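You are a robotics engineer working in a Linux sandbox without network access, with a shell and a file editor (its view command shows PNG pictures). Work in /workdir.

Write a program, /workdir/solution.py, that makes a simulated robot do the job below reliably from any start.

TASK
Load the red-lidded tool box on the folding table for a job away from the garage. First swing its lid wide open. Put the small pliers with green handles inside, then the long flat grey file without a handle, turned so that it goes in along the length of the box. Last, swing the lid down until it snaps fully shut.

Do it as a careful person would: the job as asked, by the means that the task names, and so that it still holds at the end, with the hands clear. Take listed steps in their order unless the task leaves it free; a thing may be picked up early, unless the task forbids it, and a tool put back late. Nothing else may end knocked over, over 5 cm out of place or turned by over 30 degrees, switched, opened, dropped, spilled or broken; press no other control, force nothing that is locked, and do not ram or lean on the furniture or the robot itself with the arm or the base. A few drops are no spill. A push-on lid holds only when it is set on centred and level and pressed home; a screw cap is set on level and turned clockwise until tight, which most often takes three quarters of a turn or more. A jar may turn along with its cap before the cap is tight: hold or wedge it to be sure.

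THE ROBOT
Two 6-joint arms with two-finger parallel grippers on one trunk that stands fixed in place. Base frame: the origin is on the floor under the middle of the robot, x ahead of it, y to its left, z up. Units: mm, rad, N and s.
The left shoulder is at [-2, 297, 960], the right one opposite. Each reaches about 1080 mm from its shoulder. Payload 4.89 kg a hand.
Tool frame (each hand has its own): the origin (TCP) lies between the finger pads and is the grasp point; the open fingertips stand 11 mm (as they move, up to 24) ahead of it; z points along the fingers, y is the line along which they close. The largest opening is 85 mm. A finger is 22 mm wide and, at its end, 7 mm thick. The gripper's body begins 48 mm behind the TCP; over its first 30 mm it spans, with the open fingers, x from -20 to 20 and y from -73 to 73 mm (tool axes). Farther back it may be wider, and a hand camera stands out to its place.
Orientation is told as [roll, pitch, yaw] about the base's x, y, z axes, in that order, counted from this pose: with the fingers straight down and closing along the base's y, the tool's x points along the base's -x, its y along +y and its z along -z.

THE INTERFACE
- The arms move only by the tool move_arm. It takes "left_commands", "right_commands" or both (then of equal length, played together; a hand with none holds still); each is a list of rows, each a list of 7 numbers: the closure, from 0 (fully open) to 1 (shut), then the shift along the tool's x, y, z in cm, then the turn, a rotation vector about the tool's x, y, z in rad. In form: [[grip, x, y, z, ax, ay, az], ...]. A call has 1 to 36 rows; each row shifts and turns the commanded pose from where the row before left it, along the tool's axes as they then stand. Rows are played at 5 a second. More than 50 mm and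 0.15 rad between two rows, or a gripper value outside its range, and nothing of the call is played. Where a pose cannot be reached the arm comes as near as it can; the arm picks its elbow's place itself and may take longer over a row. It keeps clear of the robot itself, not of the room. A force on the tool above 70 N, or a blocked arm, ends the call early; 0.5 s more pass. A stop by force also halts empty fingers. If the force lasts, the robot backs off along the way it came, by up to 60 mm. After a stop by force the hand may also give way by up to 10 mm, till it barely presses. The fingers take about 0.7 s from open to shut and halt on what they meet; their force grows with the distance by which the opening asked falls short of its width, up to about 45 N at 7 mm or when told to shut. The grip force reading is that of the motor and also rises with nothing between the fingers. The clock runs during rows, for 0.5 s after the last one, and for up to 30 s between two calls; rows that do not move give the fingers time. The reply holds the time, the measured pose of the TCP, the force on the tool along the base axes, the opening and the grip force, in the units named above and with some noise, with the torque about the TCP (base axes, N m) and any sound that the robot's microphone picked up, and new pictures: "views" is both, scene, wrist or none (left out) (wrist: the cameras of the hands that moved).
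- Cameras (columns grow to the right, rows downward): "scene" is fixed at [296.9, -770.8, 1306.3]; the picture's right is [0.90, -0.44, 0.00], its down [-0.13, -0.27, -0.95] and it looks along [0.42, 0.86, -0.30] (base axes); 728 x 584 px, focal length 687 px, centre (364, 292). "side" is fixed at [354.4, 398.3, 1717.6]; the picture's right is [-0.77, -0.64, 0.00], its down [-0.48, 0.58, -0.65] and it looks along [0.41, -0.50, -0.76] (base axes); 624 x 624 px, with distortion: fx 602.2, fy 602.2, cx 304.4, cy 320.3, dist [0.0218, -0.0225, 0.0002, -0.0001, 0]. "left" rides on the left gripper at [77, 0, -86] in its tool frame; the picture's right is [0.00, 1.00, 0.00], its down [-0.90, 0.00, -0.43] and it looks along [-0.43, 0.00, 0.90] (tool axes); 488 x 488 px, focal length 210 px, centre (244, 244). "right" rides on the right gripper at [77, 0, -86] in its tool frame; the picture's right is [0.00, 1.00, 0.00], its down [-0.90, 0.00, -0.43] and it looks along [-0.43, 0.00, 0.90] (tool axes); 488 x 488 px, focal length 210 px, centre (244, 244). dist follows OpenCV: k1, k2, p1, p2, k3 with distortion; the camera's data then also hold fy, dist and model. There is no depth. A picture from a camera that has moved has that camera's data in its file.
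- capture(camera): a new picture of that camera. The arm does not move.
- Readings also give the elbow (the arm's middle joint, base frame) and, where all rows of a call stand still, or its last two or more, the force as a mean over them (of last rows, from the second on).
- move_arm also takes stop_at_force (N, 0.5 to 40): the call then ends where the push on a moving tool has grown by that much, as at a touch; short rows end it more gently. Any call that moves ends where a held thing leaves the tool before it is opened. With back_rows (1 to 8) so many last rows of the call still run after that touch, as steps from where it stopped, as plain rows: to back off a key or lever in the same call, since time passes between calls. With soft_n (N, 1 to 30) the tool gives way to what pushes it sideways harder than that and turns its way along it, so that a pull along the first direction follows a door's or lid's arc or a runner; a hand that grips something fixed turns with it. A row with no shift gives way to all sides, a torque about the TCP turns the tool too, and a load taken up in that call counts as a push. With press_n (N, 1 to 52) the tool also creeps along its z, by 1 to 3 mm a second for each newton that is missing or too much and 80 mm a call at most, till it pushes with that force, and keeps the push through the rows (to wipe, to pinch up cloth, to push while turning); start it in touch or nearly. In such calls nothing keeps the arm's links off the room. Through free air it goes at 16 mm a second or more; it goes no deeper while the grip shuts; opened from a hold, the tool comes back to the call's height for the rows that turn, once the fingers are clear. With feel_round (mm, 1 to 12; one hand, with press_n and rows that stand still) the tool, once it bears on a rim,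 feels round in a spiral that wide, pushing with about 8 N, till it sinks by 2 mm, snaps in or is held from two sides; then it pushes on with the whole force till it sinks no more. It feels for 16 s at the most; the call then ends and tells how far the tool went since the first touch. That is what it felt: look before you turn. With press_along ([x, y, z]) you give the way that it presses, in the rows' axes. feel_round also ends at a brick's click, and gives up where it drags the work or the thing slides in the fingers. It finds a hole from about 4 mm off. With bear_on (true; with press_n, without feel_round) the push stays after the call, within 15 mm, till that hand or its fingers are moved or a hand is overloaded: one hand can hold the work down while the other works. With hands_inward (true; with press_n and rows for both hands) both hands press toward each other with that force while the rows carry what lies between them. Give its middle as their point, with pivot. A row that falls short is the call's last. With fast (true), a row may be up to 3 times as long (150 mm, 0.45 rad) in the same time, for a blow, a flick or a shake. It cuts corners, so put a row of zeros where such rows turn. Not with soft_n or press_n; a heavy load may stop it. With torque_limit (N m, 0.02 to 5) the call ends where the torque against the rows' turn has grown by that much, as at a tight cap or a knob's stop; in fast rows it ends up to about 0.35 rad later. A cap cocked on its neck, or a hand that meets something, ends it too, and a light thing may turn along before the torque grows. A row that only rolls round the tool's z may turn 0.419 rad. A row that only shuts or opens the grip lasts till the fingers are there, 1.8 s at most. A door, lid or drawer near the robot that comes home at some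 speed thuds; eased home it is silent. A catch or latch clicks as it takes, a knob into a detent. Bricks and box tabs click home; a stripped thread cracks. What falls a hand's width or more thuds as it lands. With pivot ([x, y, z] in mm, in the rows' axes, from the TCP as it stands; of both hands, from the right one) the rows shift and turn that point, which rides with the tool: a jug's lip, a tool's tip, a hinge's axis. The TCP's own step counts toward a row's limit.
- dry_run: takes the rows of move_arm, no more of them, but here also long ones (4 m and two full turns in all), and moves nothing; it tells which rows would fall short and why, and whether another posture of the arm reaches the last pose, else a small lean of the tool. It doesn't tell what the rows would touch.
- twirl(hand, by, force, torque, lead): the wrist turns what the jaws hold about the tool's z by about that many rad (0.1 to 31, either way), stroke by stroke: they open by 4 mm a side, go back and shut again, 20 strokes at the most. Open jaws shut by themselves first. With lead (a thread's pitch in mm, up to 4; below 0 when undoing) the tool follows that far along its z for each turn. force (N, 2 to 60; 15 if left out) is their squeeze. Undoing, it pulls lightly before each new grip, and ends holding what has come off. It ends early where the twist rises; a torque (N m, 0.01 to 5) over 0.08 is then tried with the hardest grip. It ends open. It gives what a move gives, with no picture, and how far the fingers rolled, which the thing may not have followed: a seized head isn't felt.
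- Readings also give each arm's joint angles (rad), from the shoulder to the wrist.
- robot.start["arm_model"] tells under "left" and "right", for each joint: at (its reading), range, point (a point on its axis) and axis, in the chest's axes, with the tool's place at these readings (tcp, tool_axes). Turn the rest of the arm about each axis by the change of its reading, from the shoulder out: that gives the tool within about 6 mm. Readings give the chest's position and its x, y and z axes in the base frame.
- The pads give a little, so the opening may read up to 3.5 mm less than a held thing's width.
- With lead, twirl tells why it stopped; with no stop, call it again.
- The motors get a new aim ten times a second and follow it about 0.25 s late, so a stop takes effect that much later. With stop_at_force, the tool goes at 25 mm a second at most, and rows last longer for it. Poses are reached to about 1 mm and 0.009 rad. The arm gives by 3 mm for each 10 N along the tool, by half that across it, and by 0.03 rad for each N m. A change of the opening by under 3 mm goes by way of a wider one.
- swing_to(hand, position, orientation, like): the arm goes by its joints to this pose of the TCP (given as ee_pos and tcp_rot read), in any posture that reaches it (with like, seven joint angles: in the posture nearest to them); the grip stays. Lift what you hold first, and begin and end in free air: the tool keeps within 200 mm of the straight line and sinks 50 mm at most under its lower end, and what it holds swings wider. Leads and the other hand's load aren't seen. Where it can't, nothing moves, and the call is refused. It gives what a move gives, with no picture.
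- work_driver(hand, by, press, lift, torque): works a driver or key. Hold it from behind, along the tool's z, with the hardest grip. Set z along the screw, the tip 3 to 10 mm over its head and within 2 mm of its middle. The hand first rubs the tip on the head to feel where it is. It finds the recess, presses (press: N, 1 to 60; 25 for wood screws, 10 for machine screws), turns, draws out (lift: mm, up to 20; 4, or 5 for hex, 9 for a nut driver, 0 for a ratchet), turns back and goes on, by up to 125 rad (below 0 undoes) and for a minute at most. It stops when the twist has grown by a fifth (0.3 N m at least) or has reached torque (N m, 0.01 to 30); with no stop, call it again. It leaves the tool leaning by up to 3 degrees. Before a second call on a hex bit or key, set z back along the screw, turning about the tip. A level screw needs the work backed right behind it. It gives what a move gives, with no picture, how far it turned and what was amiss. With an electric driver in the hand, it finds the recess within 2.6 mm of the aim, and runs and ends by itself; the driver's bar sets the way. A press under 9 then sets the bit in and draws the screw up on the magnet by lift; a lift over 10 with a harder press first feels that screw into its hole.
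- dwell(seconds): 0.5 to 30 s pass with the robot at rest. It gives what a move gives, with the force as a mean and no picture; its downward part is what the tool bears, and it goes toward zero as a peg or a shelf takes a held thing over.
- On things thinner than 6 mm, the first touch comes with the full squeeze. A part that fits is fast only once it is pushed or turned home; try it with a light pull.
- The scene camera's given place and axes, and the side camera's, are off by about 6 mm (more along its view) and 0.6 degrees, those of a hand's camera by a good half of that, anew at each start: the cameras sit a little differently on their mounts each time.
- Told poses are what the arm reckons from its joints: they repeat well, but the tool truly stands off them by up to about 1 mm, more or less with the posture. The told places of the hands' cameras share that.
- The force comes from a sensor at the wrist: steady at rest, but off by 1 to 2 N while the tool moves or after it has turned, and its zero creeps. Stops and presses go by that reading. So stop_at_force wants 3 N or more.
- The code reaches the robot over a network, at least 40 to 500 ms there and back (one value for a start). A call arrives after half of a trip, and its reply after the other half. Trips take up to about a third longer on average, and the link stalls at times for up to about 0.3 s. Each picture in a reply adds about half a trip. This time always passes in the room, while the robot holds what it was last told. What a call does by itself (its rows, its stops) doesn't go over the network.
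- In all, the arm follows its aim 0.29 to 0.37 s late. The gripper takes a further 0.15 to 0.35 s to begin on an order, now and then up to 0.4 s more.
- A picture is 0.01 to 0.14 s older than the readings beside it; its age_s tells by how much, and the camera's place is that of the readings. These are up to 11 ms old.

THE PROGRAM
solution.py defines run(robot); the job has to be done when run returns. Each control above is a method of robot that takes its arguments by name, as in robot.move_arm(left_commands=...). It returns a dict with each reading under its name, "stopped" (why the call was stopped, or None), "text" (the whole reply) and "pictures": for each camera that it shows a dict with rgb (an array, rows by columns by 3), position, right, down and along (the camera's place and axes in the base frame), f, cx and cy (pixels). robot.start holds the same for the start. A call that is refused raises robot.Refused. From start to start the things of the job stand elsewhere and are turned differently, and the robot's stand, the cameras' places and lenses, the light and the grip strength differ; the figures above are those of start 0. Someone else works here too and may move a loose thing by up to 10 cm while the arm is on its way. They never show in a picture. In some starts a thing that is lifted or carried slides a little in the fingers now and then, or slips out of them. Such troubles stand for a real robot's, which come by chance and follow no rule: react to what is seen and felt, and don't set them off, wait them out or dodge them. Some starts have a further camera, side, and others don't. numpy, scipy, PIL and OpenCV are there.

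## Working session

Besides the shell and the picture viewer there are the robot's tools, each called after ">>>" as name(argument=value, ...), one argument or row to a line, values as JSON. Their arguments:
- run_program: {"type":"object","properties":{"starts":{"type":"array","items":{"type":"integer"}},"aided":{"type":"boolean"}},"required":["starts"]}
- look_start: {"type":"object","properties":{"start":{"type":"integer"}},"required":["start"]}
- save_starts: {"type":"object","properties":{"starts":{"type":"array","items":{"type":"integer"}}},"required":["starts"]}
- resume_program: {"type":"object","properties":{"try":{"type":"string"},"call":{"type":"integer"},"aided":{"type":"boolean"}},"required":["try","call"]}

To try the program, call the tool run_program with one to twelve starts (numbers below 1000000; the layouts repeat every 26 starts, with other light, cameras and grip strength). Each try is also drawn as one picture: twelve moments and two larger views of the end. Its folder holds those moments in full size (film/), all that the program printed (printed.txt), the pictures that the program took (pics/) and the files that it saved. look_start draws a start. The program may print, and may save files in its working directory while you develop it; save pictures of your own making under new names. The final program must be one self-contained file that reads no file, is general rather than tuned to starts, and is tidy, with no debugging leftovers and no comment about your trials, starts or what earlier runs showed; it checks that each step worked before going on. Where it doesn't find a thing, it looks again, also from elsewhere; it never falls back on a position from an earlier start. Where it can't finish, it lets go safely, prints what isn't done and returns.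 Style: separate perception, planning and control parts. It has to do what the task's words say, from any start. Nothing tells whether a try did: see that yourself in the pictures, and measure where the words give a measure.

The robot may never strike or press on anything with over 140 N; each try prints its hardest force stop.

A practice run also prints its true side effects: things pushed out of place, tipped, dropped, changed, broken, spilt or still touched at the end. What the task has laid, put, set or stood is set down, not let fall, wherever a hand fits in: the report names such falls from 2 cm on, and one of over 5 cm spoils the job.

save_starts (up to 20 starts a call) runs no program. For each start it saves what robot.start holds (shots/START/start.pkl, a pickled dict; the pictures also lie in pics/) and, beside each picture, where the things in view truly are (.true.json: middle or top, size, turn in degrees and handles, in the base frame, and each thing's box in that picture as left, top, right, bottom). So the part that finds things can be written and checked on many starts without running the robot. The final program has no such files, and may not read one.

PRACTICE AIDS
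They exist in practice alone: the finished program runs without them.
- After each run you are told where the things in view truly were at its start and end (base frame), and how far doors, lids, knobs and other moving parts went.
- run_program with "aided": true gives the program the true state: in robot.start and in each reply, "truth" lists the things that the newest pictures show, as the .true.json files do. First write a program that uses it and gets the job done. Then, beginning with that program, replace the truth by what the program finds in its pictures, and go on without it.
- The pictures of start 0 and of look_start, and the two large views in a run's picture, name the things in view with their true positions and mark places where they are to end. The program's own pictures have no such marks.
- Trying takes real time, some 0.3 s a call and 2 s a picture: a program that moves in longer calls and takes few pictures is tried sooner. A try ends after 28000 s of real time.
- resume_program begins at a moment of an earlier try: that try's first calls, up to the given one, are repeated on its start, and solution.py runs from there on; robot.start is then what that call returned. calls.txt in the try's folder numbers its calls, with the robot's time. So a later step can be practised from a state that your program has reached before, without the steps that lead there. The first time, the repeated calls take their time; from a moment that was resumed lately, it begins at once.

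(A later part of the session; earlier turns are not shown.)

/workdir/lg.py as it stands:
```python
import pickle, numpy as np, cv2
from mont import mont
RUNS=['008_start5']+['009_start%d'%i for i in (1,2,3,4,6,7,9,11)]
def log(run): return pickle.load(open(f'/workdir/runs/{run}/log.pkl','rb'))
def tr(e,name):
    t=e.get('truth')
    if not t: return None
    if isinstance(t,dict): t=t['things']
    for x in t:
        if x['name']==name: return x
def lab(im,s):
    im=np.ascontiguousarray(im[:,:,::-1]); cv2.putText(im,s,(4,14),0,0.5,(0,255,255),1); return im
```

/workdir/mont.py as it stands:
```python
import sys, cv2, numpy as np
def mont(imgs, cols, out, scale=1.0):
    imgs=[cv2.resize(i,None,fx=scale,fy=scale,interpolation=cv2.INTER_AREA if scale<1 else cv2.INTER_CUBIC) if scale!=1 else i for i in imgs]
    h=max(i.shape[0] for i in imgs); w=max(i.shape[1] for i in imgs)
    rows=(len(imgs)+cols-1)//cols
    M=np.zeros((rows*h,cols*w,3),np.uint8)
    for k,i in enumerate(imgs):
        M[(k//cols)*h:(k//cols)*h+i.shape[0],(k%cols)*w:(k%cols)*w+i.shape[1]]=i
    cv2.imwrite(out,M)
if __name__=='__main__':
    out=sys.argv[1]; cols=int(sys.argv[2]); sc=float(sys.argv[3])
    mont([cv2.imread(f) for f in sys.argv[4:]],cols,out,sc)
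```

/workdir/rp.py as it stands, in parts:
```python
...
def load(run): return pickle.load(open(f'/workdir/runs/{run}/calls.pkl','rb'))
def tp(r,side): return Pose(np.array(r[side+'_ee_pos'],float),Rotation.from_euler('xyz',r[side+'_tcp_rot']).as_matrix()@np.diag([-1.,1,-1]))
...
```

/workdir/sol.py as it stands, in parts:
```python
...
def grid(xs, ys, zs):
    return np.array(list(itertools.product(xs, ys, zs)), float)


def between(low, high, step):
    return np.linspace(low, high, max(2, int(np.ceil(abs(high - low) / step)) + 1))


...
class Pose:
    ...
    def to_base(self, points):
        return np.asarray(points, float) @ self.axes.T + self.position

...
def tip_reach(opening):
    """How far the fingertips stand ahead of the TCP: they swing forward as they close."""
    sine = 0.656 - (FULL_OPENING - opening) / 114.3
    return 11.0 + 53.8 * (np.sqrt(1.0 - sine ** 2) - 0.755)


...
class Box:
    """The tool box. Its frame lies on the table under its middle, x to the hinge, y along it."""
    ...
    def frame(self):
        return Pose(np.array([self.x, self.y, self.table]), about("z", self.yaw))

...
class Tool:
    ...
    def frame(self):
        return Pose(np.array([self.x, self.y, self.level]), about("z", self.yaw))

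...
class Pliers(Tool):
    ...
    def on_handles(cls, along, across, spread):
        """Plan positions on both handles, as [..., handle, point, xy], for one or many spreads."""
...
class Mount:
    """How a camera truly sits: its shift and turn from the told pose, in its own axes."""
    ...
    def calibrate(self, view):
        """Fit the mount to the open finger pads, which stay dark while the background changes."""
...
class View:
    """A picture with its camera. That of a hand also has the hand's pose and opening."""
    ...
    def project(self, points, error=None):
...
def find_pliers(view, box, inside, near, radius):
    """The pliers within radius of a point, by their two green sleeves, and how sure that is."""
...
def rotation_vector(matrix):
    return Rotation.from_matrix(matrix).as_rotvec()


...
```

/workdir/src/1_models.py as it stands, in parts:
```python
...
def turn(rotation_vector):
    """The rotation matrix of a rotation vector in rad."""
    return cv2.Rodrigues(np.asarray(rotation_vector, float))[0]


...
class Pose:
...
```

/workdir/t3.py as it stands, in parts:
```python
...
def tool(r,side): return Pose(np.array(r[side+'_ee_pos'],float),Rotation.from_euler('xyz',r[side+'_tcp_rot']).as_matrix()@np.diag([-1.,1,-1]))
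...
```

>>> run_program(
  starts=[27,28,31,33,37,41],
  aided=true,
)

```text
start 27: the program ran to its end; ended at 220 s after 93 calls; force stops 0; side effects: none; picture: runs/011_start27/film.png
truly, at the start (base frame, mm): tool box lid middle [773.0, -103.0, 907.0], turned to -0.0 degrees (shut 0.0, open 105.0); small pliers middle [672.0, 163.0, 746.0], turned 113.0 degrees; tool box middle [775.0, -103.0, 802.0], turned -90.0 degrees; flat file middle [596.0, 42.0, 742.0], turned -90.0 degrees
truly, at the end (base frame, mm): tool box lid middle [775.0, -99.0, 907.0], turned to -0.0 degrees (shut 0.0, open 105.0); small pliers middle [804.0, -41.0, 751.0], turned 91.0 degrees; tool box middle [776.0, -99.0, 802.0], turned -90.0 degrees; flat file middle [758.0, -137.0, 747.0], turned -89.0 degrees
truly, parts that move: tool box lid turns from 0 (shut) to 105 (open) degrees: -0 at the start, -0 to 105 on the way, -0 at the end; small pliers handle turns from 0 (shut) to -28 (open) degrees: 0 at the start, -0.7 to 0 on the way, -0.1 at the end; circlip pliers handle turns from 0 (shut) to -28 (open) degrees: -0 at the start, -0 to -0 on the way, -0 at the end; grinding disc turns from 0 (shut) to 360 (open) degrees: -0 at the start, -0 to -0 on the way, -0 at the end; locking pliers lever turns from 0 (shut) to -25 (open) degrees: -0 at the start, -0 to -0 on the way, -0 at the end
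Trying to put in the pliers: the fingers closed to 0 mm, so not on the pliers.
The box is loaded and shut.

start 28: the program ran to its end; ended at 200 s after 78 calls; force stops 0; side effects: none; picture: runs/011_start28/film.png
truly, at the start (base frame, mm): tool box lid middle [773.0, -103.0, 907.0], turned to -0.0 degrees (shut 0.0, open 105.0); small pliers middle [672.0, 163.0, 746.0], turned 113.0 degrees; tool box middle [775.0, -103.0, 802.0], turned -90.0 degrees; flat file middle [574.0, 73.0, 742.0], turned -92.0 degrees
truly, at the end (base frame, mm): tool box lid middle [777.0, -102.0, 907.0], turned to -0.0 degrees (shut 0.0, open 105.0); small pliers middle [806.0, -54.0, 751.0], turned 91.0 degrees; tool box middle [778.0, -102.0, 802.0], turned -90.0 degrees; flat file middle [760.0, -111.0, 747.0], turned -90.0 degrees
truly, parts that move: tool box lid turns from 0 (shut) to 105 (open) degrees: -0 at the start, -0 to 105 on the way, -0 at the end; small pliers handle turns from 0 (shut) to -28 (open) degrees: 0 at the start, -1.1 to 0 on the way, -1 at the end; circlip pliers handle turns from 0 (shut) to -28 (open) degrees: -0 at the start, -0 to -0 on the way, -0 at the end; grinding disc turns from 0 (shut) to 360 (open) degrees: -0 at the start, -0 to -0 on the way, -0 at the end; locking pliers lever turns from 0 (shut) to -25 (open) degrees: -0 at the start, -0 to -0 on the way, -0 at the end
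The box is loaded and shut.

start 31: the program ran to its end; ended at 180 s after 85 calls; force stops 0; side effects: file was dropped, not set down; flat file was let fall 15 cm into its place; picture: runs/011_start31/film.png
truly, at the start (base frame, mm): tool box lid middle [823.0, -53.0, 907.0], turned to -0.0 degrees (shut 0.0, open 105.0); small pliers middle [722.0, 213.0, 746.0], turned 113.0 degrees; tool box middle [825.0, -53.0, 802.0], turned -90.0 degrees; flat file middle [674.0, -1.0, 742.0], turned -97.0 degrees
truly, at the end (base frame, mm): tool box lid middle [829.0, -46.0, 907.0], turned to -0.0 degrees (shut 0.0, open 105.0); small pliers middle [859.0, 7.0, 751.0], turned 90.0 degrees; tool box middle [831.0, -46.0, 802.0], turned -90.0 degrees; flat file middle [759.0, -43.0, 746.0], turned -93.0 degrees
truly, parts that move: tool box lid turns from 0 (shut) to 105 (open) degrees: -0 at the start, -0 to 105 on the way, -0 at the end; small pliers handle turns from 0 (shut) to -28 (open) degrees: 0 at the start, -1.3 to 0 on the way, -1.3 at the end; circlip pliers handle turns from 0 (shut) to -28 (open) degrees: -0 at the start, -0 to -0 on the way, -0 at the end; grinding disc turns from 0 (shut) to 360 (open) degrees: -0 at the start, -0 to -0 on the way, -0 at the end; locking pliers lever turns from 0 (shut) to -25 (open) degrees: -0 at the start, -0 to -0 on the way, -0 at the end; grinder switch slides from 0 (shut) to 9 (open) mm: 0 at the start, 0 to 0 on the way, 0 at the end
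Trying to put in the file: what the right hand held has left its fingers.
The box is loaded and shut.

start 33: the program ran to its end; ended at 191 s after 90 calls; force stops 0; side effects: none; picture: runs/011_start33/film.png
truly, at the start (base frame, mm): tool box lid middle [773.0, -53.0, 907.0], turned to -0.0 degrees (shut 0.0, open 105.0); small pliers middle [672.0, 213.0, 746.0], turned 113.0 degrees; tool box middle [775.0, -53.0, 802.0], turned -90.0 degrees; flat file middle [601.0, 253.0, 742.0], turned -91.0 degrees
truly, at the end (base frame, mm): tool box lid middle [780.0, -48.0, 907.0], turned to -0.0 degrees (shut 0.0, open 105.0); small pliers middle [813.0, -2.0, 751.0], turned 91.0 degrees; tool box middle [781.0, -48.0, 802.0], turned -91.0 degrees; flat file middle [769.0, -58.0, 747.0], turned -91.0 degrees
truly, parts that move: tool box lid turns from 0 (shut) to 105 (open) degrees: -0 at the start, -0 to 105 on the way, -0 at the end; small pliers handle turns from 0 (shut) to -28 (open) degrees: 0 at the start, -0.3 to 0 on the way, -0 at the end; circlip pliers handle turns from 0 (shut) to -28 (open) degrees: -0 at the start, -0 to -0 on the way, -0 at the end; grinding disc turns from 0 (shut) to 360 (open) degrees: -0 at the start, -0 to -0 on the way, -0 at the end; locking pliers lever turns from 0 (shut) to -25 (open) degrees: -0 at the start, -0 to -0 on the way, -0 at the end
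Trying to put in the file: no file under the hand any more.
The box is loaded and shut.

start 37: the program ran to its end; ended at 248 s after 96 calls; force stops 0; side effects: none; picture: runs/011_start37/film.png
truly, at the start (base frame, mm): tool box lid middle [773.0, -102.0, 907.0], turned to -0.0 degrees (shut 0.0, open 105.0); small pliers middle [672.0, 163.0, 746.0], turned 113.0 degrees; tool box middle [775.0, -102.0, 802.0], turned -90.0 degrees; flat file middle [596.0, -44.0, 742.0], turned -105.0 degrees
truly, at the end (base frame, mm): tool box lid middle [775.0, -102.0, 907.0], turned to -0.0 degrees (shut 0.0, open 105.0); small pliers middle [806.0, -57.0, 751.0], turned 91.0 degrees; tool box middle [777.0, -102.0, 802.0], turned -90.0 degrees; flat file middle [762.0, -128.0, 747.0], turned -90.0 degrees
truly, parts that move: tool box lid turns from 0 (shut) to 105 (open) degrees: -0 at the start, -0 to 105 on the way, -0 at the end; small pliers handle turns from 0 (shut) to -28 (open) degrees: 0 at the start, -1 to 0 on the way, -0.8 at the end; circlip pliers handle turns from 0 (shut) to -28 (open) degrees: -0 at the start, -0 to -0 on the way, -0 at the end; grinding disc turns from 0 (shut) to 360 (open) degrees: -0 at the start, -0 to -0 on the way, -0 at the end; locking pliers lever turns from 0 (shut) to -25 (open) degrees: -0 at the start, -0 to -0 on the way, -0 at the end
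Trying to put in the file: no file under the hand any more.
The box is loaded and shut.

start 41: the program ran to its end; ended at 46 s after 20 calls; force stops 0; side effects: none; picture: runs/011_start41/film.png
truly, at the start (base frame, mm): tool box lid middle [760.0, -180.0, 907.0], turned to -0.0 degrees (shut 0.0, open 105.0); small pliers middle [672.0, 113.0, 746.0], turned 113.0 degrees; tool box middle [761.0, -180.0, 801.0], turned -87.0 degrees; flat file middle [631.0, 10.0, 742.0], turned -91.0 degrees
truly, at the end (base frame, mm): tool box lid middle [760.0, -180.0, 907.0], turned to -0.0 degrees (shut 0.0, open 105.0); small pliers middle [672.0, 113.0, 746.0], turned 113.0 degrees; tool box middle [761.0, -180.0, 801.0], turned -87.0 degrees; flat file middle [631.0, 10.0, 742.0], turned -91.0 degrees
truly, parts that move: tool box lid turns from 0 (shut) to 105 (open) degrees: -0 at the start, -0 to -0 on the way, -0 at the end; small pliers handle turns from 0 (shut) to -28 (open) degrees: 0 at the start, 0 to 0 on the way, 0 at the end
Trying to find the box: the right hand did not get where it should.
Trying to find the box: the right hand did not get where it should.
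Trying to find the box: the right hand did not get where it should.
Not done: find the box, open the lid, put in the pliers, put in the file, shut the lid.
```

```bash
cd /workdir && for s in 27 28 31 33 37; do echo == $s; grep -E "BOX|SEE" runs/011_start$s/log.txt | sed 's/array//; s/np.float64//' | cut -c1-190; done; cut -c1-150 runs/011_start41/log.txt | head -9
```

```text
== 27
   SEE pliers in=False q=0.86/0.6 (([673. , 179.1]), 113) err [ 4.1 -2.7] 0.0
   SEE file in=False q=0.84/0.6 (([597.3,  69.4]), 89) err [-2.4  1.3] -1.2
   BOX [ 773.6 -102.   739.9    0.4   -0. ] err [-1.1  0.5 -0.1  0.4 -0. ] tab [-1.1 -0.3 -0.2] | old [-0.9  0.9 -0.1  0.3] tab [-0.9  0.3 -0.1]
   BOX [ 777.4 -101.9  739.9    0.2  105. ] err [ 1.1  1.1 -0.1  0.2  0. ] tab [ 1.1  1.8 -0.1] | old [-2.6  1.  -0.1  0.4] tab [-2.6  2.2 -0.1]
   SEE pliers in=False q=0.98/0.6 (([672.5, 178.1]), 113) err [ 3.4 -2.1] 0.2
   SEE pliers in=False q=0.93/0.45 (([675.2, 179.4]), 113) err [ 3.5 -5.2] 0.4
   SEE pliers in=False q=0.96/0.6 (([678.7, 181.7]), 115) err [ 4.  -2.3] 0.5
   SEE pliers in=False q=0.98/0.45 (([681.5, 180.4]), 116) err [ 1.7 -4.7] 1.0
   SEE pliers in=False q=0.00/0.6 None 
   SEE pliers in=True q=0.72/0.45 (([808.4, -29.9]), 91) err [ 4.6 -1.1] -0.1
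   SEE file in=False q=0.87/0.6 (([596.7,  68.9]), 89) err [-1.9  0.7] -0.9
   SEE file in=False q=0.63/0.45 (([596.3,  70.4]), 90) err [-3.4  0.3] 0.3
   SEE file in=False q=0.37/0.6 (([ 541.4, -103.2]), 88) err [ -16.5 -214.9] -3.1
   SEE file in=True q=0.82/0.45 (([ 758.4, -114.4]), 90) err [-1.6  1.8] -1.0
   BOX [779.1 -99.9 739.9  -0.5 105. ] err [ 2.8  3.1 -0.1 -0.5  0. ] tab [ 2.8  1.7 -0.1] | old [ 1.1  1.1 -0.1  0.2] tab [ 1.1  1.8 -0.1]
   BOX [776.9 -99.4 739.9  -0.2 105. ] err [ 0.7  3.6 -0.1 -0.2  0. ] tab [ 0.7  3.  -0.1] | old [ 1.1  1.1 -0.1  0.2] tab [ 1.1  1.8 -0.1]
   BOX [775.1 -98.7 739.9   0.7  -0. ] err [-1.2  0.3 -0.1  0.7 -0. ] tab [-1.2 -0.9 -0.1] | old [ 0.7 -0.4 -0.1 -0.2] tab [ 0.7 -0.1 -0.1]
== 28
   SEE pliers in=False q=0.84/0.6 (([673.1, 176.7]), 113) err [ 1.9 -2.3] 0.4
   SEE file in=False q=0.85/0.6 (([575.4,  98.2]), 86) err [-0.3  0.6] -1.9
   BOX [ 774.  -101.8  740.5   -0.    -0.1] err [-0.7  0.7  0.5 -0.  -0.1] tab [-0.7  0.8  0.2] | old [-0.9  0.6  0.5  0.2] tab [-0.9  0.3  0.5]
   BOX [ 776.8 -102.   740.5   -0.1  105. ] err [ 1.6  1.   0.5 -0.1  0. ] tab [1.6 0.8 0.5] | old [-1.2  1.2  0.5 -0. ] tab [-1.2  1.1  0.5]
   SEE pliers in=False q=0.97/0.6 (([669.8, 172.9]), 113) err [-0.4  2.5] 0.2
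   SEE pliers in=False q=0.95/0.45 (([668.9, 181.5]), 114) err [ 7.9 -0.4] 0.5
   SEE pliers in=False q=0.00/0.6 None 
   SEE pliers in=True q=0.75/0.45 (([808.5, -41.5]), 90) err [ 3.1 -0.7] -0.6
   SEE file in=False q=0.85/0.6 (([573.9,  97.8]), 88) err [ 0.2 -0.9] -0.4
   SEE file in=False q=0.72/0.45 (([572.5,  98.9]), 87) err [-0.8 -2.4] -1.0
   SEE file in=False q=0.54/0.6 (([542.7, -39.2]), 88) err [ -47.8 -214.3] -2.1
   SEE file in=True q=0.84/0.45 (([758.3, -86. ]), 90) err [-1.   1.3] 0.3
   BOX [ 778.6 -101.2  740.5   -0.5  105. ] err [ 3.4  1.8  0.5 -0.5  0. ] tab [3.4 0.2 0.5] | old [ 1.6  1.   0.5 -0.1] tab [1.6 0.8 0.5]
   BOX [ 777.7 -102.2  740.5   -0.1  105. ] err [ 2.5  0.8  0.5 -0.1  0. ] tab [2.5 0.6 0.5] | old [ 1.6  1.   0.5 -0.1] tab [1.6 0.8 0.5]
   BOX [ 777.  -100.9  740.5    0.2   -0.1] err [-1.3  0.6  0.5  0.2 -0.1] tab [-1.3  0.2 -0. ] | old [-0.5 -0.7  0.5 -0.1] tab [-0.5 -0.5  0.5]
== 31
   SEE pliers in=False q=0.88/0.6 (([722. , 230.1]), 113) err [ 5.4 -1.9] -0.3
   SEE file in=False q=0.77/0.6 (([678. ,  27.1]), 83) err [-3.4  0.6] 0.4
   BOX [824.3 -50.3 739.6  -0.2  -0.1] err [-0.4  2.2 -0.4 -0.2 -0.1] tab [-0.4  2.6 -0.7] | old [-0.5  1.9 -0.4 -0.1] tab [-0.5  2.  -0.4]
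   BOX [831.2 -46.8 739.6  -0.1 105. ] err [ 1.9  3.7 -0.4 -0.1  0. ] tab [ 1.9  3.4 -0.4] | old [-4.9  0.2 -0.4 -0.2] tab [-4.9 -0.3 -0.4]
   SEE pliers in=False q=0.93/0.6 (([723.1, 224.5]), 113) err [-0.2 -1. ] -0.0
   SEE pliers in=False q=0.92/0.45 (([721.7, 226.5]), 115) err [ 2.2 -1.8] 1.5
   SEE pliers in=False q=0.00/0.6 None 
   SEE pliers in=True q=0.80/0.45 (([863.5,  13.2]), 89) err [ 0.9 -1.4] -0.7
   SEE file in=False q=0.72/0.6 (([677.5,  26.7]), 83) err [-2.9  0.1] 0.1
   SEE file in=False q=0.84/0.6 (([648.6,  27.6]), 83) err [-3.8  0.1] 0.1
   SEE file in=False q=0.89/0.45 (([649.1,  27.6]), 84) err [-3.8  0.6] 1.0
   SEE file in=False q=0.39/0.6 (([590.9,  79.8]), 93) err [ -89.  -173.5] 7.0
   SEE file in=True q=0.50/0.45 (([ 888.6, -215.6]), -1) err [185.  144.2] -86.6
   BOX [833.6 -47.1 739.6  -0.5 105. ] err [ 5.3  2.9 -0.4 -0.5  0. ] tab [ 5.3  1.3 -0.4] | old [ 2.9  3.2 -0.4 -0.1] tab [ 2.9  2.9 -0.4]
   BOX [831.4 -46.3 739.6  -0.1 105. ] err [ 3.1  3.7 -0.4 -0.1  0. ] tab [ 3.1  3.5 -0.4] | old [ 2.9  3.2 -0.4 -0.1] tab [ 2.9  2.9 -0.4]
   BOX [829.8 -43.5 739.6   0.4  -0.1] err [-0.9  2.  -0.4  0.4 -0.1] tab [-0.9  1.1 -0.8] | old [ 0.6 -0.8 -0.4 -0.1] tab [ 0.6 -0.6 -0.4]
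== 33
   SEE pliers in=False q=0.86/0.6 (([675. , 229.1]), 113) err [ 3.3 -4.1] -0.5
   SEE file in=False q=0.91/0.6 (([603.8, 278.8]), 88) err [-0.8  2.4] -0.5
   BOX [774.4 -51.7 739.7  -0.9   0. ] err [-0.4  0.8 -0.3 -0.9  0. ] tab [-0.4  2.5 -0.3] | old [-0.3  0.3 -0.3 -0.6] tab [-0.3  1.4 -0.3]
   BOX [780.8 -49.4 739.7  -0.5 105. ] err [ 3.6  1.1 -0.3 -0.5  0. ] tab [ 3.6 -0.3 -0.3] | old [-2.9 -1.2 -0.3 -0.9] tab [-2.9 -3.8 -0.3]
   SEE pliers in=False q=0.97/0.6 (([674.5, 229. ]), 114) err [ 3.5 -4.8] 0.9
   SEE pliers in=False q=0.91/0.45 (([676.8, 227.7]), 115) err [ 1.5 -7.6] 2.2
   SEE pliers in=False q=0.00/0.6 None 
   SEE pliers in=True q=0.77/0.45 (([818. ,  10.9]), 92) err [ 4.5 -6.4] 0.7
   SEE file in=False q=0.85/0.6 (([603.4, 282.8]), 88) err [-4.8  1.9] -0.5
   SEE file in=False q=0.36/0.45 (([592.8, 188.8]), 84) err [89.3 -7.1] -5.0
   SEE file in=False q=0.86/0.6 (([603.9, 279.3]), 89) err [-1.3  2.5] 0.1
   SEE file in=False q=0.70/0.45 (([603.4, 282.8]), 90) err [-4.8  1.9] 1.0
   SEE file in=False q=0.35/0.6 (([539.9, 165.9]), 93) err [-200.9 -225.1] 3.3
   SEE file in=True q=0.85/0.45 (([767.8, -34.4]), 89) err [-0.6  2.8] -0.6
   BOX [784.  -51.  739.7  -0.8 105. ] err [ 6.7 -0.5 -0.3 -0.8  0. ] tab [ 6.7 -2.8 -0.3] | old [ 3.6  1.1 -0.3 -0.5] tab [ 3.6 -0.3 -0.3]
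   BOX [780.4 -49.6 739.7  -0.4 105. ] err [ 3.2  0.9 -0.3 -0.4  0. ] tab [ 3.2 -0.5 -0.3] | old [ 3.6  1.1 -0.3 -0.5] tab [ 3.6 -0.3 -0.3]
   BOX [780.9 -47.  739.7  -1.3  -0. ] err [-0.4  1.5 -0.3 -0.3 -0. ] tab [-0.4  2.2 -0.4] | old [-0.8 -1.1 -0.3  0.6] tab [-0.9 -2.2 -0.3]
== 37
   SEE pliers in=False q=0.87/0.6 (([671.6, 175.1]), 113) err [ 0.9 -0.2] 0.4
   SEE file in=False q=0.78/0.6 (([602.4, -21.4]), 76) err [1.6 0.3] 0.6
   BOX [ 774.5 -102.3  739.7   -0.5   -0.1] err [-0.7 -0.3 -0.3 -0.5 -0.1] tab [-0.7  0.7 -0.5] | old [-0.5 -0.4 -0.3 -0.4] tab [-0.5  0.3 -0.3]
   BOX [ 776.6 -102.9  739.7   -0.6  105. ] err [ 1.3 -0.4 -0.3  0.4  0. ] tab [ 1.3  0.8 -0.3] | old [-0.7  0.2 -0.3  0.5] tab [-0.7  1.7 -0.3]
   SEE pliers in=False q=0.94/0.6 (([666.4, 175.2]), 114) err [3.1 4.3] 0.7
   SEE pliers in=False q=0.95/0.45 (([669.5, 182.7]), 114) err [ 8.7 -2.1] 1.3
   SEE pliers in=False q=0.00/0.6 None 
   SEE pliers in=True q=0.75/0.45 (([809.9, -44.1]), 91) err [ 2.5 -0.9] 0.3
   SEE file in=False q=0.83/0.6 (([602.1, -20.3]), 75) err [ 0.6 -0.2] -0.3
   SEE file in=False q=0.74/0.45 (([631.8,  72.1]), 75) err [ 2.1 -0.1] -0.3
   SEE file in=False q=0.79/0.6 (([630.6,  73.5]), 75) err [ 1.1 -1.6] -0.3
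   SEE file in=False q=0.83/0.6 (([597.6, 103.5]), 75) err [ 0.9 -0.6] -0.3
   SEE file in=False q=0.83/0.45 (([596.5, 104.8]), 74) err [-0.1 -2.1] -0.6
   SEE file in=False q=0.41/0.6 (([536.9, -96.1]), 88) err [  -5.9 -224.1] -2.4
   SEE file in=True q=0.82/0.45 (([ 761.6, -103.4]), 89) err [1.4 0.6] -0.6
   BOX [ 778.7 -102.9  739.7   -0.9  105. ] err [ 3.5 -0.4 -0.3  0.1  0. ] tab [ 3.5 -0.1 -0.3] | old [ 1.3 -0.4 -0.3  0.4] tab [ 1.3  0.8 -0.3]
   BOX [ 776.8 -102.9  739.7   -0.6  105. ] err [ 1.6 -0.4 -0.3  0.4  0. ] tab [ 1.6  0.8 -0.3] | old [ 1.3 -0.4 -0.3  0.4] tab [ 1.3  0.8 -0.3]
   BOX [ 776.5 -102.4  739.7   -1.     0. ] err [-0.3  0.1 -0.3 -1.   0. ] tab [-0.3  2.1 -0.1] | old [ 0.1 -0.4 -0.3 -0.6] tab [ 0.1  0.7 -0.3]
1 locate_box/use/park t=2.6 l n=7 p=[379.9, 379.5, 1249.8] F=[-0.6, -0.1, 0.0] o=85.3  
2 locate_box/look_from t=7.3 r n=9 p=[591.0, -186.1, 1136.7] F=[-1.0, 0.4, 0.9] o=85.3  
3 locate_box/look_from capture 
4 locate_box/look_from t=11.3 r n=8 p=[561.9, -187.2, 988.3] F=[-0.3, 1.9, -2.4] o=85.3  
5 locate_box/look_from capture 
6 locate_box/look_from t=14.5 r n=8 p=[559.5, -188.5, 887.7] F=[0.0, 1.4, -4.1] o=85.3  
7 locate_box/look_from t=15.7 r n=2 p=[559.6, -187.6, 887.5] F=[0.5, 1.7, -4.1] o=85.3  
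8 locate_box/look_from t=20.1 r n=13 p=[591.1, -185.4, 1137.2] F=[-0.2, -0.5, -0.1] o=85.3  
9 locate_box/look_from capture 
```

```bash
cd /workdir && grep -B12 -A6 "held thing" runs/011_start31/log.txt | cut -c1-170; grep -B8 -A3 "o=0\.\|o=-0" runs/011_start27/log.txt | cut -c1-170 | head -20; grep -h swing_lid runs/011_start33/log.txt | cut -c1-140
```

```text
   SEE file in=False q=0.84/0.6 (array([648.6,  27.6]), 83) err [-3.8  0.1] 0.1
55 stow/choose_way/can_reach dry_run every row is in reach
56 stow/choose_way/can_reach dry_run every row is in reach
57 stow/transfer t=121.9 r n=13 p=[646.3, 13.4, 922.5] F=[2.9, -0.7, 2.2] o=38.4  
58 stow/transfer/take/come_down/creep t=128.3 r n=15 p=[647.5, 13.4, 787.0] F=[-0.1, -0.5, -0.3] o=38.4  
59 stow/transfer/take/come_down capture 
   SEE file in=False q=0.89/0.45 (array([649.1,  27.6]), 84) err [-3.8  0.6] 1.0
60 stow/transfer/take t=130.2 r n=2 p=[648.0, 13.4, 778.1] F=[0.5, -0.9, 0.1] o=38.4  
61 stow/transfer/take/touch t=132.4 r n=8 p=[646.7, 13.8, 762.6] F=[-0.3, 0.1, 0.6] o=38.9 stopped in row 8 (right hand): the force on the tool changed by as much as was 
62 stow/transfer/take t=133.6 r n=2 p=[646.8, 13.6, 763.7] F=[0.1, 0.4, -0.4] o=38.4  
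63 stow/transfer/take/set_opening t=135.7 r n=4 p=[646.7, 13.6, 764.0] F=[-0.2, 0.3, 1.5] o=24.5  
64 stow/transfer/carry t=137.2 r n=4 p=[647.7, 13.3, 782.3] F=[0.1, 0.6, -2.5] o=24.5  
65 stow/transfer/carry t=140.6 r n=15 p=[777.6, -34.1, 925.1] F=[-1.4, 0.9, 1.2] o=0.0 stopped in row 15 (right hand): the held thing left the tool; the commanded pose is
66 stow/transfer/set_opening t=142.6 r n=4 p=[777.2, -34.8, 922.5] F=[-0.4, -0.5, -0.7] o=34.1  
67 stow/transfer t=143.9 r n=3 p=[811.0, -47.1, 922.3] F=[-1.3, 0.0, -0.2] o=34.1  
68 stow/search/can_reach dry_run every row is in reach
69 stow/search/look_from t=147.5 r n=14 p=[757.4, -33.7, 1004.3] F=[-3.9, 0.4, -3.2] o=84.7  
70 stow/search/look_from capture 
   SEE file in=False q=0.39/0.6 (array([590.9,  79.8]), 93) err [ -89.  -173.5] 7.0
25 stow/choose_way/can_reach dry_run every row is in reach
26 stow/transfer t=58.9 l n=10 p=[652.3, 186.8, 924.5] F=[3.1, 0.4, 0.9] o=22.0  
27 stow/transfer/take/come_down/creep t=65.5 l n=15 p=[652.3, 187.0, 786.6] F=[0.1, 0.1, 0.8] o=22.0  
28 stow/transfer/take/come_down capture 
   SEE pliers in=False q=0.93/0.45 (array([675.2, 179.4]), 113) err [ 3.5 -5.2] 0.4
29 stow/transfer/take t=67.6 l n=2 p=[655.5, 187.3, 779.6] F=[0.3, 0.5, 0.1] o=22.0  
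30 stow/transfer/take/touch t=69.5 l n=8 p=[656.3, 188.3, 773.2] F=[-0.1, -0.1, -0.5] o=22.0 stopped in row 5 (left hand): the force on the tool changed by as much as was
31 stow/transfer/take t=70.9 l n=2 p=[656.1, 188.4, 774.4] F=[0.0, -0.4, -0.2] o=22.0  
32 stow/transfer/take/set_opening t=73.4 l n=4 p=[656.7, 188.1, 775.8] F=[-0.6, -0.6, 3.5] o=0.0  
33 stow/transfer/set_opening t=75.7 l n=4 p=[656.6, 188.1, 775.2] F=[-0.3, -0.1, -0.2] o=20.9  
34 stow/transfer t=78.1 l n=7 p=[651.8, 186.2, 923.6] F=[0.1, 0.2, -0.8] o=20.9  
35 stow/search/can_reach dry_run every row is in reach
8 open_lid/swing_lid/check_from_tab/check_box/look_from t=18.9 r n=2 p=[571.6, -50.5, 878.3] F=[2.0, 4.0, 2.7] o=85.3  
9 open_lid/swing_lid/check_from_tab/check_box/look_from capture 
10 open_lid/swing_lid t=20.4 r n=2 p=[611.4, -48.8, 877.8] F=[1.5, 3.7, 2.8] o=85.3  
11 open_lid/swing_lid/creep t=22.9 r n=6 p=[651.6, -50.4, 877.2] F=[0.3, 0.7, -0.5] o=85.3  
12 open_lid/swing_lid/set_opening t=25.1 r n=4 p=[651.3, -50.7, 877.2] F=[0.0, -0.1, -0.1] o=69.7  
13 open_lid/swing_lid t=28.0 r n=11 p=[675.0, -49.5, 971.6] F=[-1.6, -1.1, -1.4] o=70.0  
14 open_lid/swing_lid t=30.9 r n=11 p=[784.4, -51.6, 1074.8] F=[-2.6, -0.6, 4.6] o=70.0  
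15 open_lid/swing_lid t=33.7 r n=10 p=[925.4, -52.7, 1093.4] F=[3.3, -1.3, 11.6] o=70.0  
16 open_lid/swing_lid/set_opening t=36.5 r n=4 p=[925.7, -52.5, 1093.4] F=[-0.6, -1.2, -1.1] o=85.3  
17 open_lid/swing_lid t=37.8 r n=3 p=[866.8, -53.7, 1138.9] F=[-0.5, -1.0, -1.5] o=85.3  
18 open_lid/swing_lid t=38.9 r n=2 p=[866.0, -50.6, 1147.3] F=[-0.5, -1.8, -1.3] o=85.3  
78 shut_lid/swing_lid/check_from_tab/check_box/look_from t=166.2 r n=7 p=[886.3, -49.7, 1142.2] F=[-0.7, -1.5, -1.7] o=85.3  
79 shut_lid/swing_lid/check_from_tab/check_box/look_from capture 
80 shut_lid/swing_lid t=167.8 r n=2 p=[914.6, -50.4, 1114.7] F=[-1.0, -1.7, -1.2] o=85.3  
81 shut_lid/swing_lid/creep t=170.3 r n=6 p=[942.5, -51.2, 1085.4] F=[0.3, 0.0, 0.1] o=85.3  
82 shut_lid/swing_lid/set_opening t=172.5 r n=4 p=[942.8, -51.3, 1086.9] F=[-1.2, -2.0, 1.8] o=70.0  
83 shut_lid/swing_lid t=175.6 r n=12 p=[775.1, -50.8, 1067.2] F=[-1.6, -2.8, 7.4] o=70.0  
84 shut_lid/swing_lid t=178.6 r n=11 p=[674.1, -47.1, 955.6] F=[-4.4, 0.3, 2.6] o=70.0  
85 shut_lid/swing_lid t=181.5 r n=11 p=[658.8, -47.2, 880.3] F=[-2.8, 5.2, 15.0] o=70.0  ['heard: click']
86 shut_lid/swing_lid/set_opening t=184.2 r n=4 p=[658.9, -47.3, 880.3] F=[1.1, 2.0, 1.3] o=85.3  
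87 shut_lid/swing_lid t=185.8 r n=4 p=[579.4, -47.4, 875.6] F=[1.9, 2.0, 1.4] o=85.3  
```

```bash
cd /workdir && cat > t11.py <<'E'
from rp import *
for run in sys.argv[1:]:
    start,calls=load(run); who=[l.split()[1] for l in open(f'/workdir/runs/{run}/log.txt') if l[0].isdigit()]
    C=tp(start,'right'); print(run)
    for i,(name,kw,r) in enumerate(calls,1):
        if name=='move_arm' and 'right_commands' in kw:
            p,R=C.position,C.axes
            for w in kw['right_commands']: p=p+R@np.array(w[1:4])*10; R=R@turn(w[4:])
            C=Pose(p,R); M=tp(r,'right')
            if 'lid' in who[i-1] and i<19: print(i,who[i-1][-22:],M.position,'meas-cmd',M.position-C.position,rotation_vector(M.axes@C.axes.T)*1000,r['right_force'],r['right_torque'],r['right_grasp_force'])
            if r['stopped']: C=M
E
python3 t11.py 011_start33 011_start31 011_start28; python3 - <<'E'
from rp import *
s,c=load('011_start41'); print(c[5][2]['text'][:1500])
E
```

```text
011_start33
8 ab/check_box/look_from [571.6 -50.5 878.3] meas-cmd [0.1 0.4 0.8] [ 1.8 -0.3  0.9] [2.0, 4.0, 2.7] [0.01, 0.33, -0.49] 0.1
10 open_lid/swing_lid [611.4 -48.8 877.8] meas-cmd [-0.   0.8  0.8] [ 1.  -0.2  2.4] [1.5, 3.7, 2.8] [-0.02, 0.35, -0.48] 0.0
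11 en_lid/swing_lid/creep [651.6 -50.4 877.2] meas-cmd [0.1 0.3 0.2] [-0.7  0.4  3.9] [0.3, 0.7, -0.5] [0.0, -0.07, -0.08] 0.1
12 /swing_lid/set_opening [651.3 -50.7 877.2] meas-cmd [-0.2 -0.   0.2] [-0.6  0.7 -1.1] [0.0, -0.1, -0.1] [0.18, 0.02, -0.7] 42.3
13 open_lid/swing_lid [675.  -49.5 971.6] meas-cmd [-0.8  0.7  0.3] [-6.2  4.5 -7.6] [-1.6, -1.1, -1.4] [-0.27, -0.02, -0.73] 41.8
14 open_lid/swing_lid [ 784.4  -51.6 1074.8] meas-cmd [-0.7  0.8  2.2] [-6.8 -6.4 -2.1] [-2.6, -0.6, 4.6] [-0.47, -0.11, -0.47] 41.3
15 open_lid/swing_lid [ 925.4  -52.7 1093.4] meas-cmd [-0.4  1.9  7.9] [ -6.8 -11.7  -0.7] [3.3, -1.3, 11.6] [-0.34, -0.3, -0.13] 41.8
16 /swing_lid/set_opening [ 925.7  -52.5 1093.4] meas-cmd [-0.1  2.1  7.9] [-8.1 -9.6 -2.1] [-0.6, -1.2, -1.1] [0.14, -0.13, 0.11] 0.1
17 open_lid/swing_lid [ 866.8  -53.7 1138.9] meas-cmd [ 0.1  0.4 -0.5] [ 4.1 -1.9 -0.8] [-0.5, -1.0, -1.5] [0.13, -0.17, 0.09] 0.0
18 open_lid/swing_lid [ 866.   -50.6 1147.3] meas-cmd [-0.   1.3  0.1] [ 2.1 -1.8  2. ] [-0.5, -1.8, -1.3] [0.18, -0.16, 0.17] 0.1
011_start31
8 ab/check_box/look_from [621.3 -50.7 877.6] meas-cmd [ 0.7 -0.7  0.5] [ 3.2 -0.7  0.1] [0.2, 2.6, 3.0] [-0.11, 0.48, -0.38] 0.1
10 open_lid/swing_lid [661.3 -49.7 877.7] meas-cmd [ 0.5 -0.7  0.7] [3.9 1.  2.6] [-0.1, 3.1, 2.8] [-0.1, 0.44, -0.43] 0.1
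11 en_lid/swing_lid/creep [701.4 -49.9 876.8] meas-cmd [ 0.5 -0.7  0.1] [ 2.1 -2.4 -1.9] [0.2, -0.4, 0.1] [-0.01, 0.03, 0.06] 0.0
12 /swing_lid/set_opening [701.3 -50.1 877.7] meas-cmd [ 0.4 -0.9  1. ] [ 2.6 -2.6 -5.9] [0.8, -1.3, 0.7] [-0.01, -0.06, -0.3] 20.6
13 open_lid/swing_lid [718.5 -49.3 957.9] meas-cmd [-0.4 -0.6  1.1] [-0.   0.1 -7.4] [-2.3, -1.7, -1.9] [0.02, 0.02, -0.15] 20.4
14 open_lid/swing_lid [ 820.3  -49.7 1068.2] meas-cmd [-0.6 -0.8  4.1] [-3.9 -7.3 -6.8] [-2.4, -2.4, 4.7] [-0.14, 0.07, -0.25] 20.3
15 open_lid/swing_lid [ 976.   -50.4 1094.1] meas-cmd [ 0.3 -1.4 10.8] [ -5.2 -19.5  -4.8] [4.3, -2.1, 11.8] [-0.06, -0.2, 0.22] 20.7
16 /swing_lid/set_opening [ 976.8  -50.  1094. ] meas-cmd [ 1.1 -1.  10.7] [ -6.5 -19.5  -4.3] [0.6, -1.9, -1.6] [0.21, -0.14, 0.17] 0.0
17 open_lid/swing_lid [ 916.6  -49.6 1137.7] meas-cmd [-0.1 -0.2  0.4] [-0.5 -1.5 -2.6] [0.8, -1.1, -1.4] [0.15, -0.08, 0.09] 0.1
18 open_lid/swing_lid [ 916.7  -49.7 1147.1] meas-cmd [-0.1 -0.1  0.7] [ 0.1 -1.5 -2.9] [0.8, -1.2, -0.9] [0.17, -0.04, 0.09] 0.1
011_start28
8 ab/check_box/look_from [ 570.4 -102.4  878.6] meas-cmd [-1.   0.4 -0.1] [ 1.6  2.7 -1.1] [0.9, 3.1, 1.4] [0.07, 0.13, -0.49] 0.1
10 open_lid/swing_lid [ 611.7 -101.8  878.5] meas-cmd [-0.4  0.2 -0. ] [0.8 1.1 2.4] [0.2, 3.4, 0.9] [0.05, 0.07, -0.54] 0.1
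11 en_lid/swing_lid/creep [ 651.7 -101.5  878.6] meas-cmd [0.2 0.5 0.3] [ 0.5 -0.6  0. ] [0.3, -0.2, -0.1] [0.01, -0.02, 0.03] 0.1
12 /swing_lid/set_opening [ 651.5 -101.5  878.4] meas-cmd [-0.   0.5  0.1] [ 0.2 -0.6 -4. ] [1.6, 0.1, 0.3] [0.14, 0.03, -0.54] 27.1
13 open_lid/swing_lid [ 669.3 -101.7  958.6] meas-cmd [ 0.4  0.5 -0.1] [-0.6  3.2  3.6] [2.2, -0.1, -3.7] [-0.05, -0.01, 0.31] 27.0
14 open_lid/swing_lid [ 769.6 -102.1 1065.5] meas-cmd [ 0.2  0.6 -1. ] [0.2 3.  4.1] [1.1, 1.5, -3.1] [-0.01, -0.02, 0.24] 26.7
15 open_lid/swing_lid [ 924. -102. 1090.] meas-cmd [-0.4  1.1 -0.9] [0.2 2.8 2.7] [0.3, 0.0, -5.3] [0.2, -0.07, 0.15] 26.8
16 /swing_lid/set_opening [ 924.5 -102.3 1089.9] meas-cmd [ 0.1  0.8 -1. ] [1.6 2.8 3.2] [0.4, -1.5, -0.3] [0.15, 0.03, 0.18] 0.2
17 open_lid/swing_lid [ 864.  -102.3 1142.8] meas-cmd [-0.8  0.5 -1.4] [1.6 2.8 3.2] [0.0, -1.4, -0.9] [0.13, -0.06, 0.16] 0.0
18 ab/check_box/look_from [ 880.1 -102.  1143.6] meas-cmd [-0.5  0.4 -1.2] [-3.4  1.2  0.8] [0.2, -1.5, -0.6] [0.11, -0.01, 0.15] 0.0
clock: 14.5
left_ee_pos: [379.8, 379.6, 1249.7]
left_tcp_rot: [-0.002, 0.002, -0.002]
left_force: [-0.5, -0.5, -0.2]
left_torque: [0.06, -0.05, 0.0]
left_opening: 85.3
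left_grasp_force: 0.0
left_joint angles: [-0.304, -0.415, 0.0, 1.613, 1.196, 1.571, -0.305]
left_elbow: [-102.0, 362.0, 1349.2]
right_ee_pos: [559.5, -188.5, 887.7]
right_tcp_rot: [0.03, -1.494, 0.016]
right_force: [0.0, 1.4, -4.1]
right_torque: [0.01, -0.53, -0.13]
right_opening: 85.3
right_grasp_force: 0.1
right_joint angles: [0.3, 0.984, 0.0, 2.285, 4.761, 1.824, 0.023]
right_elbow: [395.8, -309.2, 1195.1]
right hand out of reach, approached as far as the arm can: row 7 (row 7: joint 4 at its end (1 is at the shoulder); short by 10.0 mm and 0.07 rad)
right joints allow a turn about the tool's z of: [2.967, -2.967]
chest position: [0.0, -0.1, 959.9]
chest axes: [[1.0, 0.0, 0.0], [0.0, 1.0, 0.0], [0.0, 0.0, 1.0]]
```

```bash
cd /workdir && cat > t12.py <<'E'
from rp import *
import sol
orig=sol.pull_to_edges
ims=[]
for run in sys.argv[1:]:
    start,calls=load(run); M={'left':Mount(),'right':Mount()}; R=dict(start); out={'left':'','right':''}
    def mk(side,pic):
        v=View(pic,M[side],tp(R,side),R[side+'_opening'])
        if v.opening>84:
            ag=[]
            def spy(*a): r=orig(*a); ag.append(r); return r
            sol.pull_to_edges=spy; M[side].calibrate(v); sol.pull_to_edges=orig
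            if out[side].count('|')<4: out[side]+=f"{ag[-1][1]:.2f} {ag[-1][0]*[1,1,1,1e3,1e3,1e3]}|"
        return v
    for n,p in start['pictures'].items():
        if n in M: mk(n,p)
    first=True
    for i,(name,kw,r) in enumerate(calls,1):
        if name=='move_arm': R.update(r)
        if name=='capture':
            v=mk(kw['camera'],r['pictures'][kw['camera']])
            if 20<v.opening<24 and first:
                first=False; box=Box(0,0,740,0,105); pl,q=find_pliers(v,box,False,v.tool.position,100)
                h,t=v.opening/2,tip_reach(v.opening)
                im=cv2.resize(v.picture['rgb'][150:350,170:330,:3],None,fx=3,fy=3,interpolation=cv2.INTER_CUBIC)
                pts=v.tool.to_base(np.concatenate([grid(between(-11,11,3),(-h,h),[t]),grid([-11],(-h,h),between(t-30,t,4))]))
                hp=pl.on_handles(*grid(between(29,105,4),(-6,6),[0]).T[:2],pl.spread).reshape(-1,2)
                for P,c in ((pts,(255,255,0)),(pl.frame.to_base(np.c_[hp,np.full(len(hp),7)]),(255,0,0))):
                    for p in (v.project(P)-(170,150)+.5)*3-.5: cv2.circle(im,(int(round(p[0])),int(round(p[1]))),1,c,-1)
                ims.append(lab(im,run+kw['camera']))
    print(run); print(' L',out['left']); print(' R',out['right'])
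mont(ims,3,'v/a.png')
E
python3 t12.py 011_start27 011_start28 011_start31 011_start33 011_start37 010_start26
```

```text
011_start27
 L 0.81 [-3.  -0.6  4.2  0.5 -0.8  1. ]|0.87 [-3.7 -0.7  3.9  0.4 -1.2  0.7]|0.85 [-3.2 -0.4  4.1  0.3 -1.3  0. ]|
 R 0.90 [-1.7  1.7  5.2 -0.4 -0.1 -0.1]|0.90 [-1.4  1.7  5.3 -0.4  0.   0.5]|0.90 [-1.7  1.3  5.1 -0.3 -0.5 -0. ]|0.92 [-1.6  1.3  5.3 -0.3 -0.2  0.1]|
011_start28
 L 0.87 [ 0.8  3.6  4.8 -0.6  0.5 -0.1]|0.87 [ 0.9  2.9  5.3 -0.4  0.6 -0.3]|
 R 0.96 [ 5.6 -0.9  1.6  0.1  2.7  2.2]|1.00 [ 5.6 -0.6  2.2  0.1  2.6  1.6]|0.98 [ 5.5 -1.1  1.7  0.1  2.7  2. ]|0.87 [ 5.4 -1.9  1.5  0.1  2.2  0.9]|
011_start31
 L 0.75 [-1.3 -1.6 -4.5  0.5  0.2  1.7]|0.90 [-1.7 -1.6 -4.6  0.6 -0.6 -0.6]|0.90 [-1.4 -1.4 -4.9  0.6 -0.6 -0.8]|
 R 0.96 [-4.   0.9  4.4 -0.  -1.3  0.1]|0.98 [-3.8  1.2  4.4 -0.1 -1.2  0.3]|0.98 [-3.8  1.   4.5 -0.1 -1.1  0.1]|0.98 [-4.1  0.9  4.3 -0.3 -1.7 -0.9]|
011_start33
 L 0.88 [-2.2 -2.4  6.3  0.6 -0.4  2.2]|0.87 [-2.1 -2.3  6.5  0.7 -0.2  2.7]|0.88 [-2.3 -2.3  7.6  0.8 -0.3  2.5]|0.88 [-2.2 -2.3  7.6  0.7 -0.5  2.1]|
 R 0.81 [ 1.9 -2.1 -7.   0.4  0.6 -0. ]|0.98 [ 2.2 -2.  -7.1  0.4  0.1 -1.6]|0.98 [ 2.2 -2.1 -6.9  0.4  0.4 -0.9]|0.96 [ 2.1 -1.7 -7.5  0.2  0.3 -0.9]|
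011_start37
 L 0.65 [-0.   4.4  4.2 -1.3 -0.3 -0.8]|0.88 [-0.4  4.   4.3 -1.1 -0.3  0. ]|
 R 0.90 [ 1.1 -0.3 -0.   0.2  2.   5.1]|1.00 [ 1.5 -0.1  0.5  0.2  2.3  5. ]|1.00 [ 1.  -0.   0.3  0.1  2.6  6.3]|1.00 [ 1.2 -0.3 -0.3 -0.1  2.2  4.9]|
010_start26
 L 0.88 [ 0.6  2.5  0.7 -0.5  0.3  0.4]|1.00 [ 0.4  2.7  0.9 -0.6 -0.2 -1.2]|
 R 0.88 [-2.4  0.2  6.3 -0.2 -1.4 -0.9]|0.96 [-2.3  0.3  6.4 -0.2 -1.1 -0.9]|0.94 [-2.3  0.3  6.2 -0.2 -1.3 -1. ]|0.92 [-2.3  1.2  6.  -0.5 -1.4 -1.7]|
```

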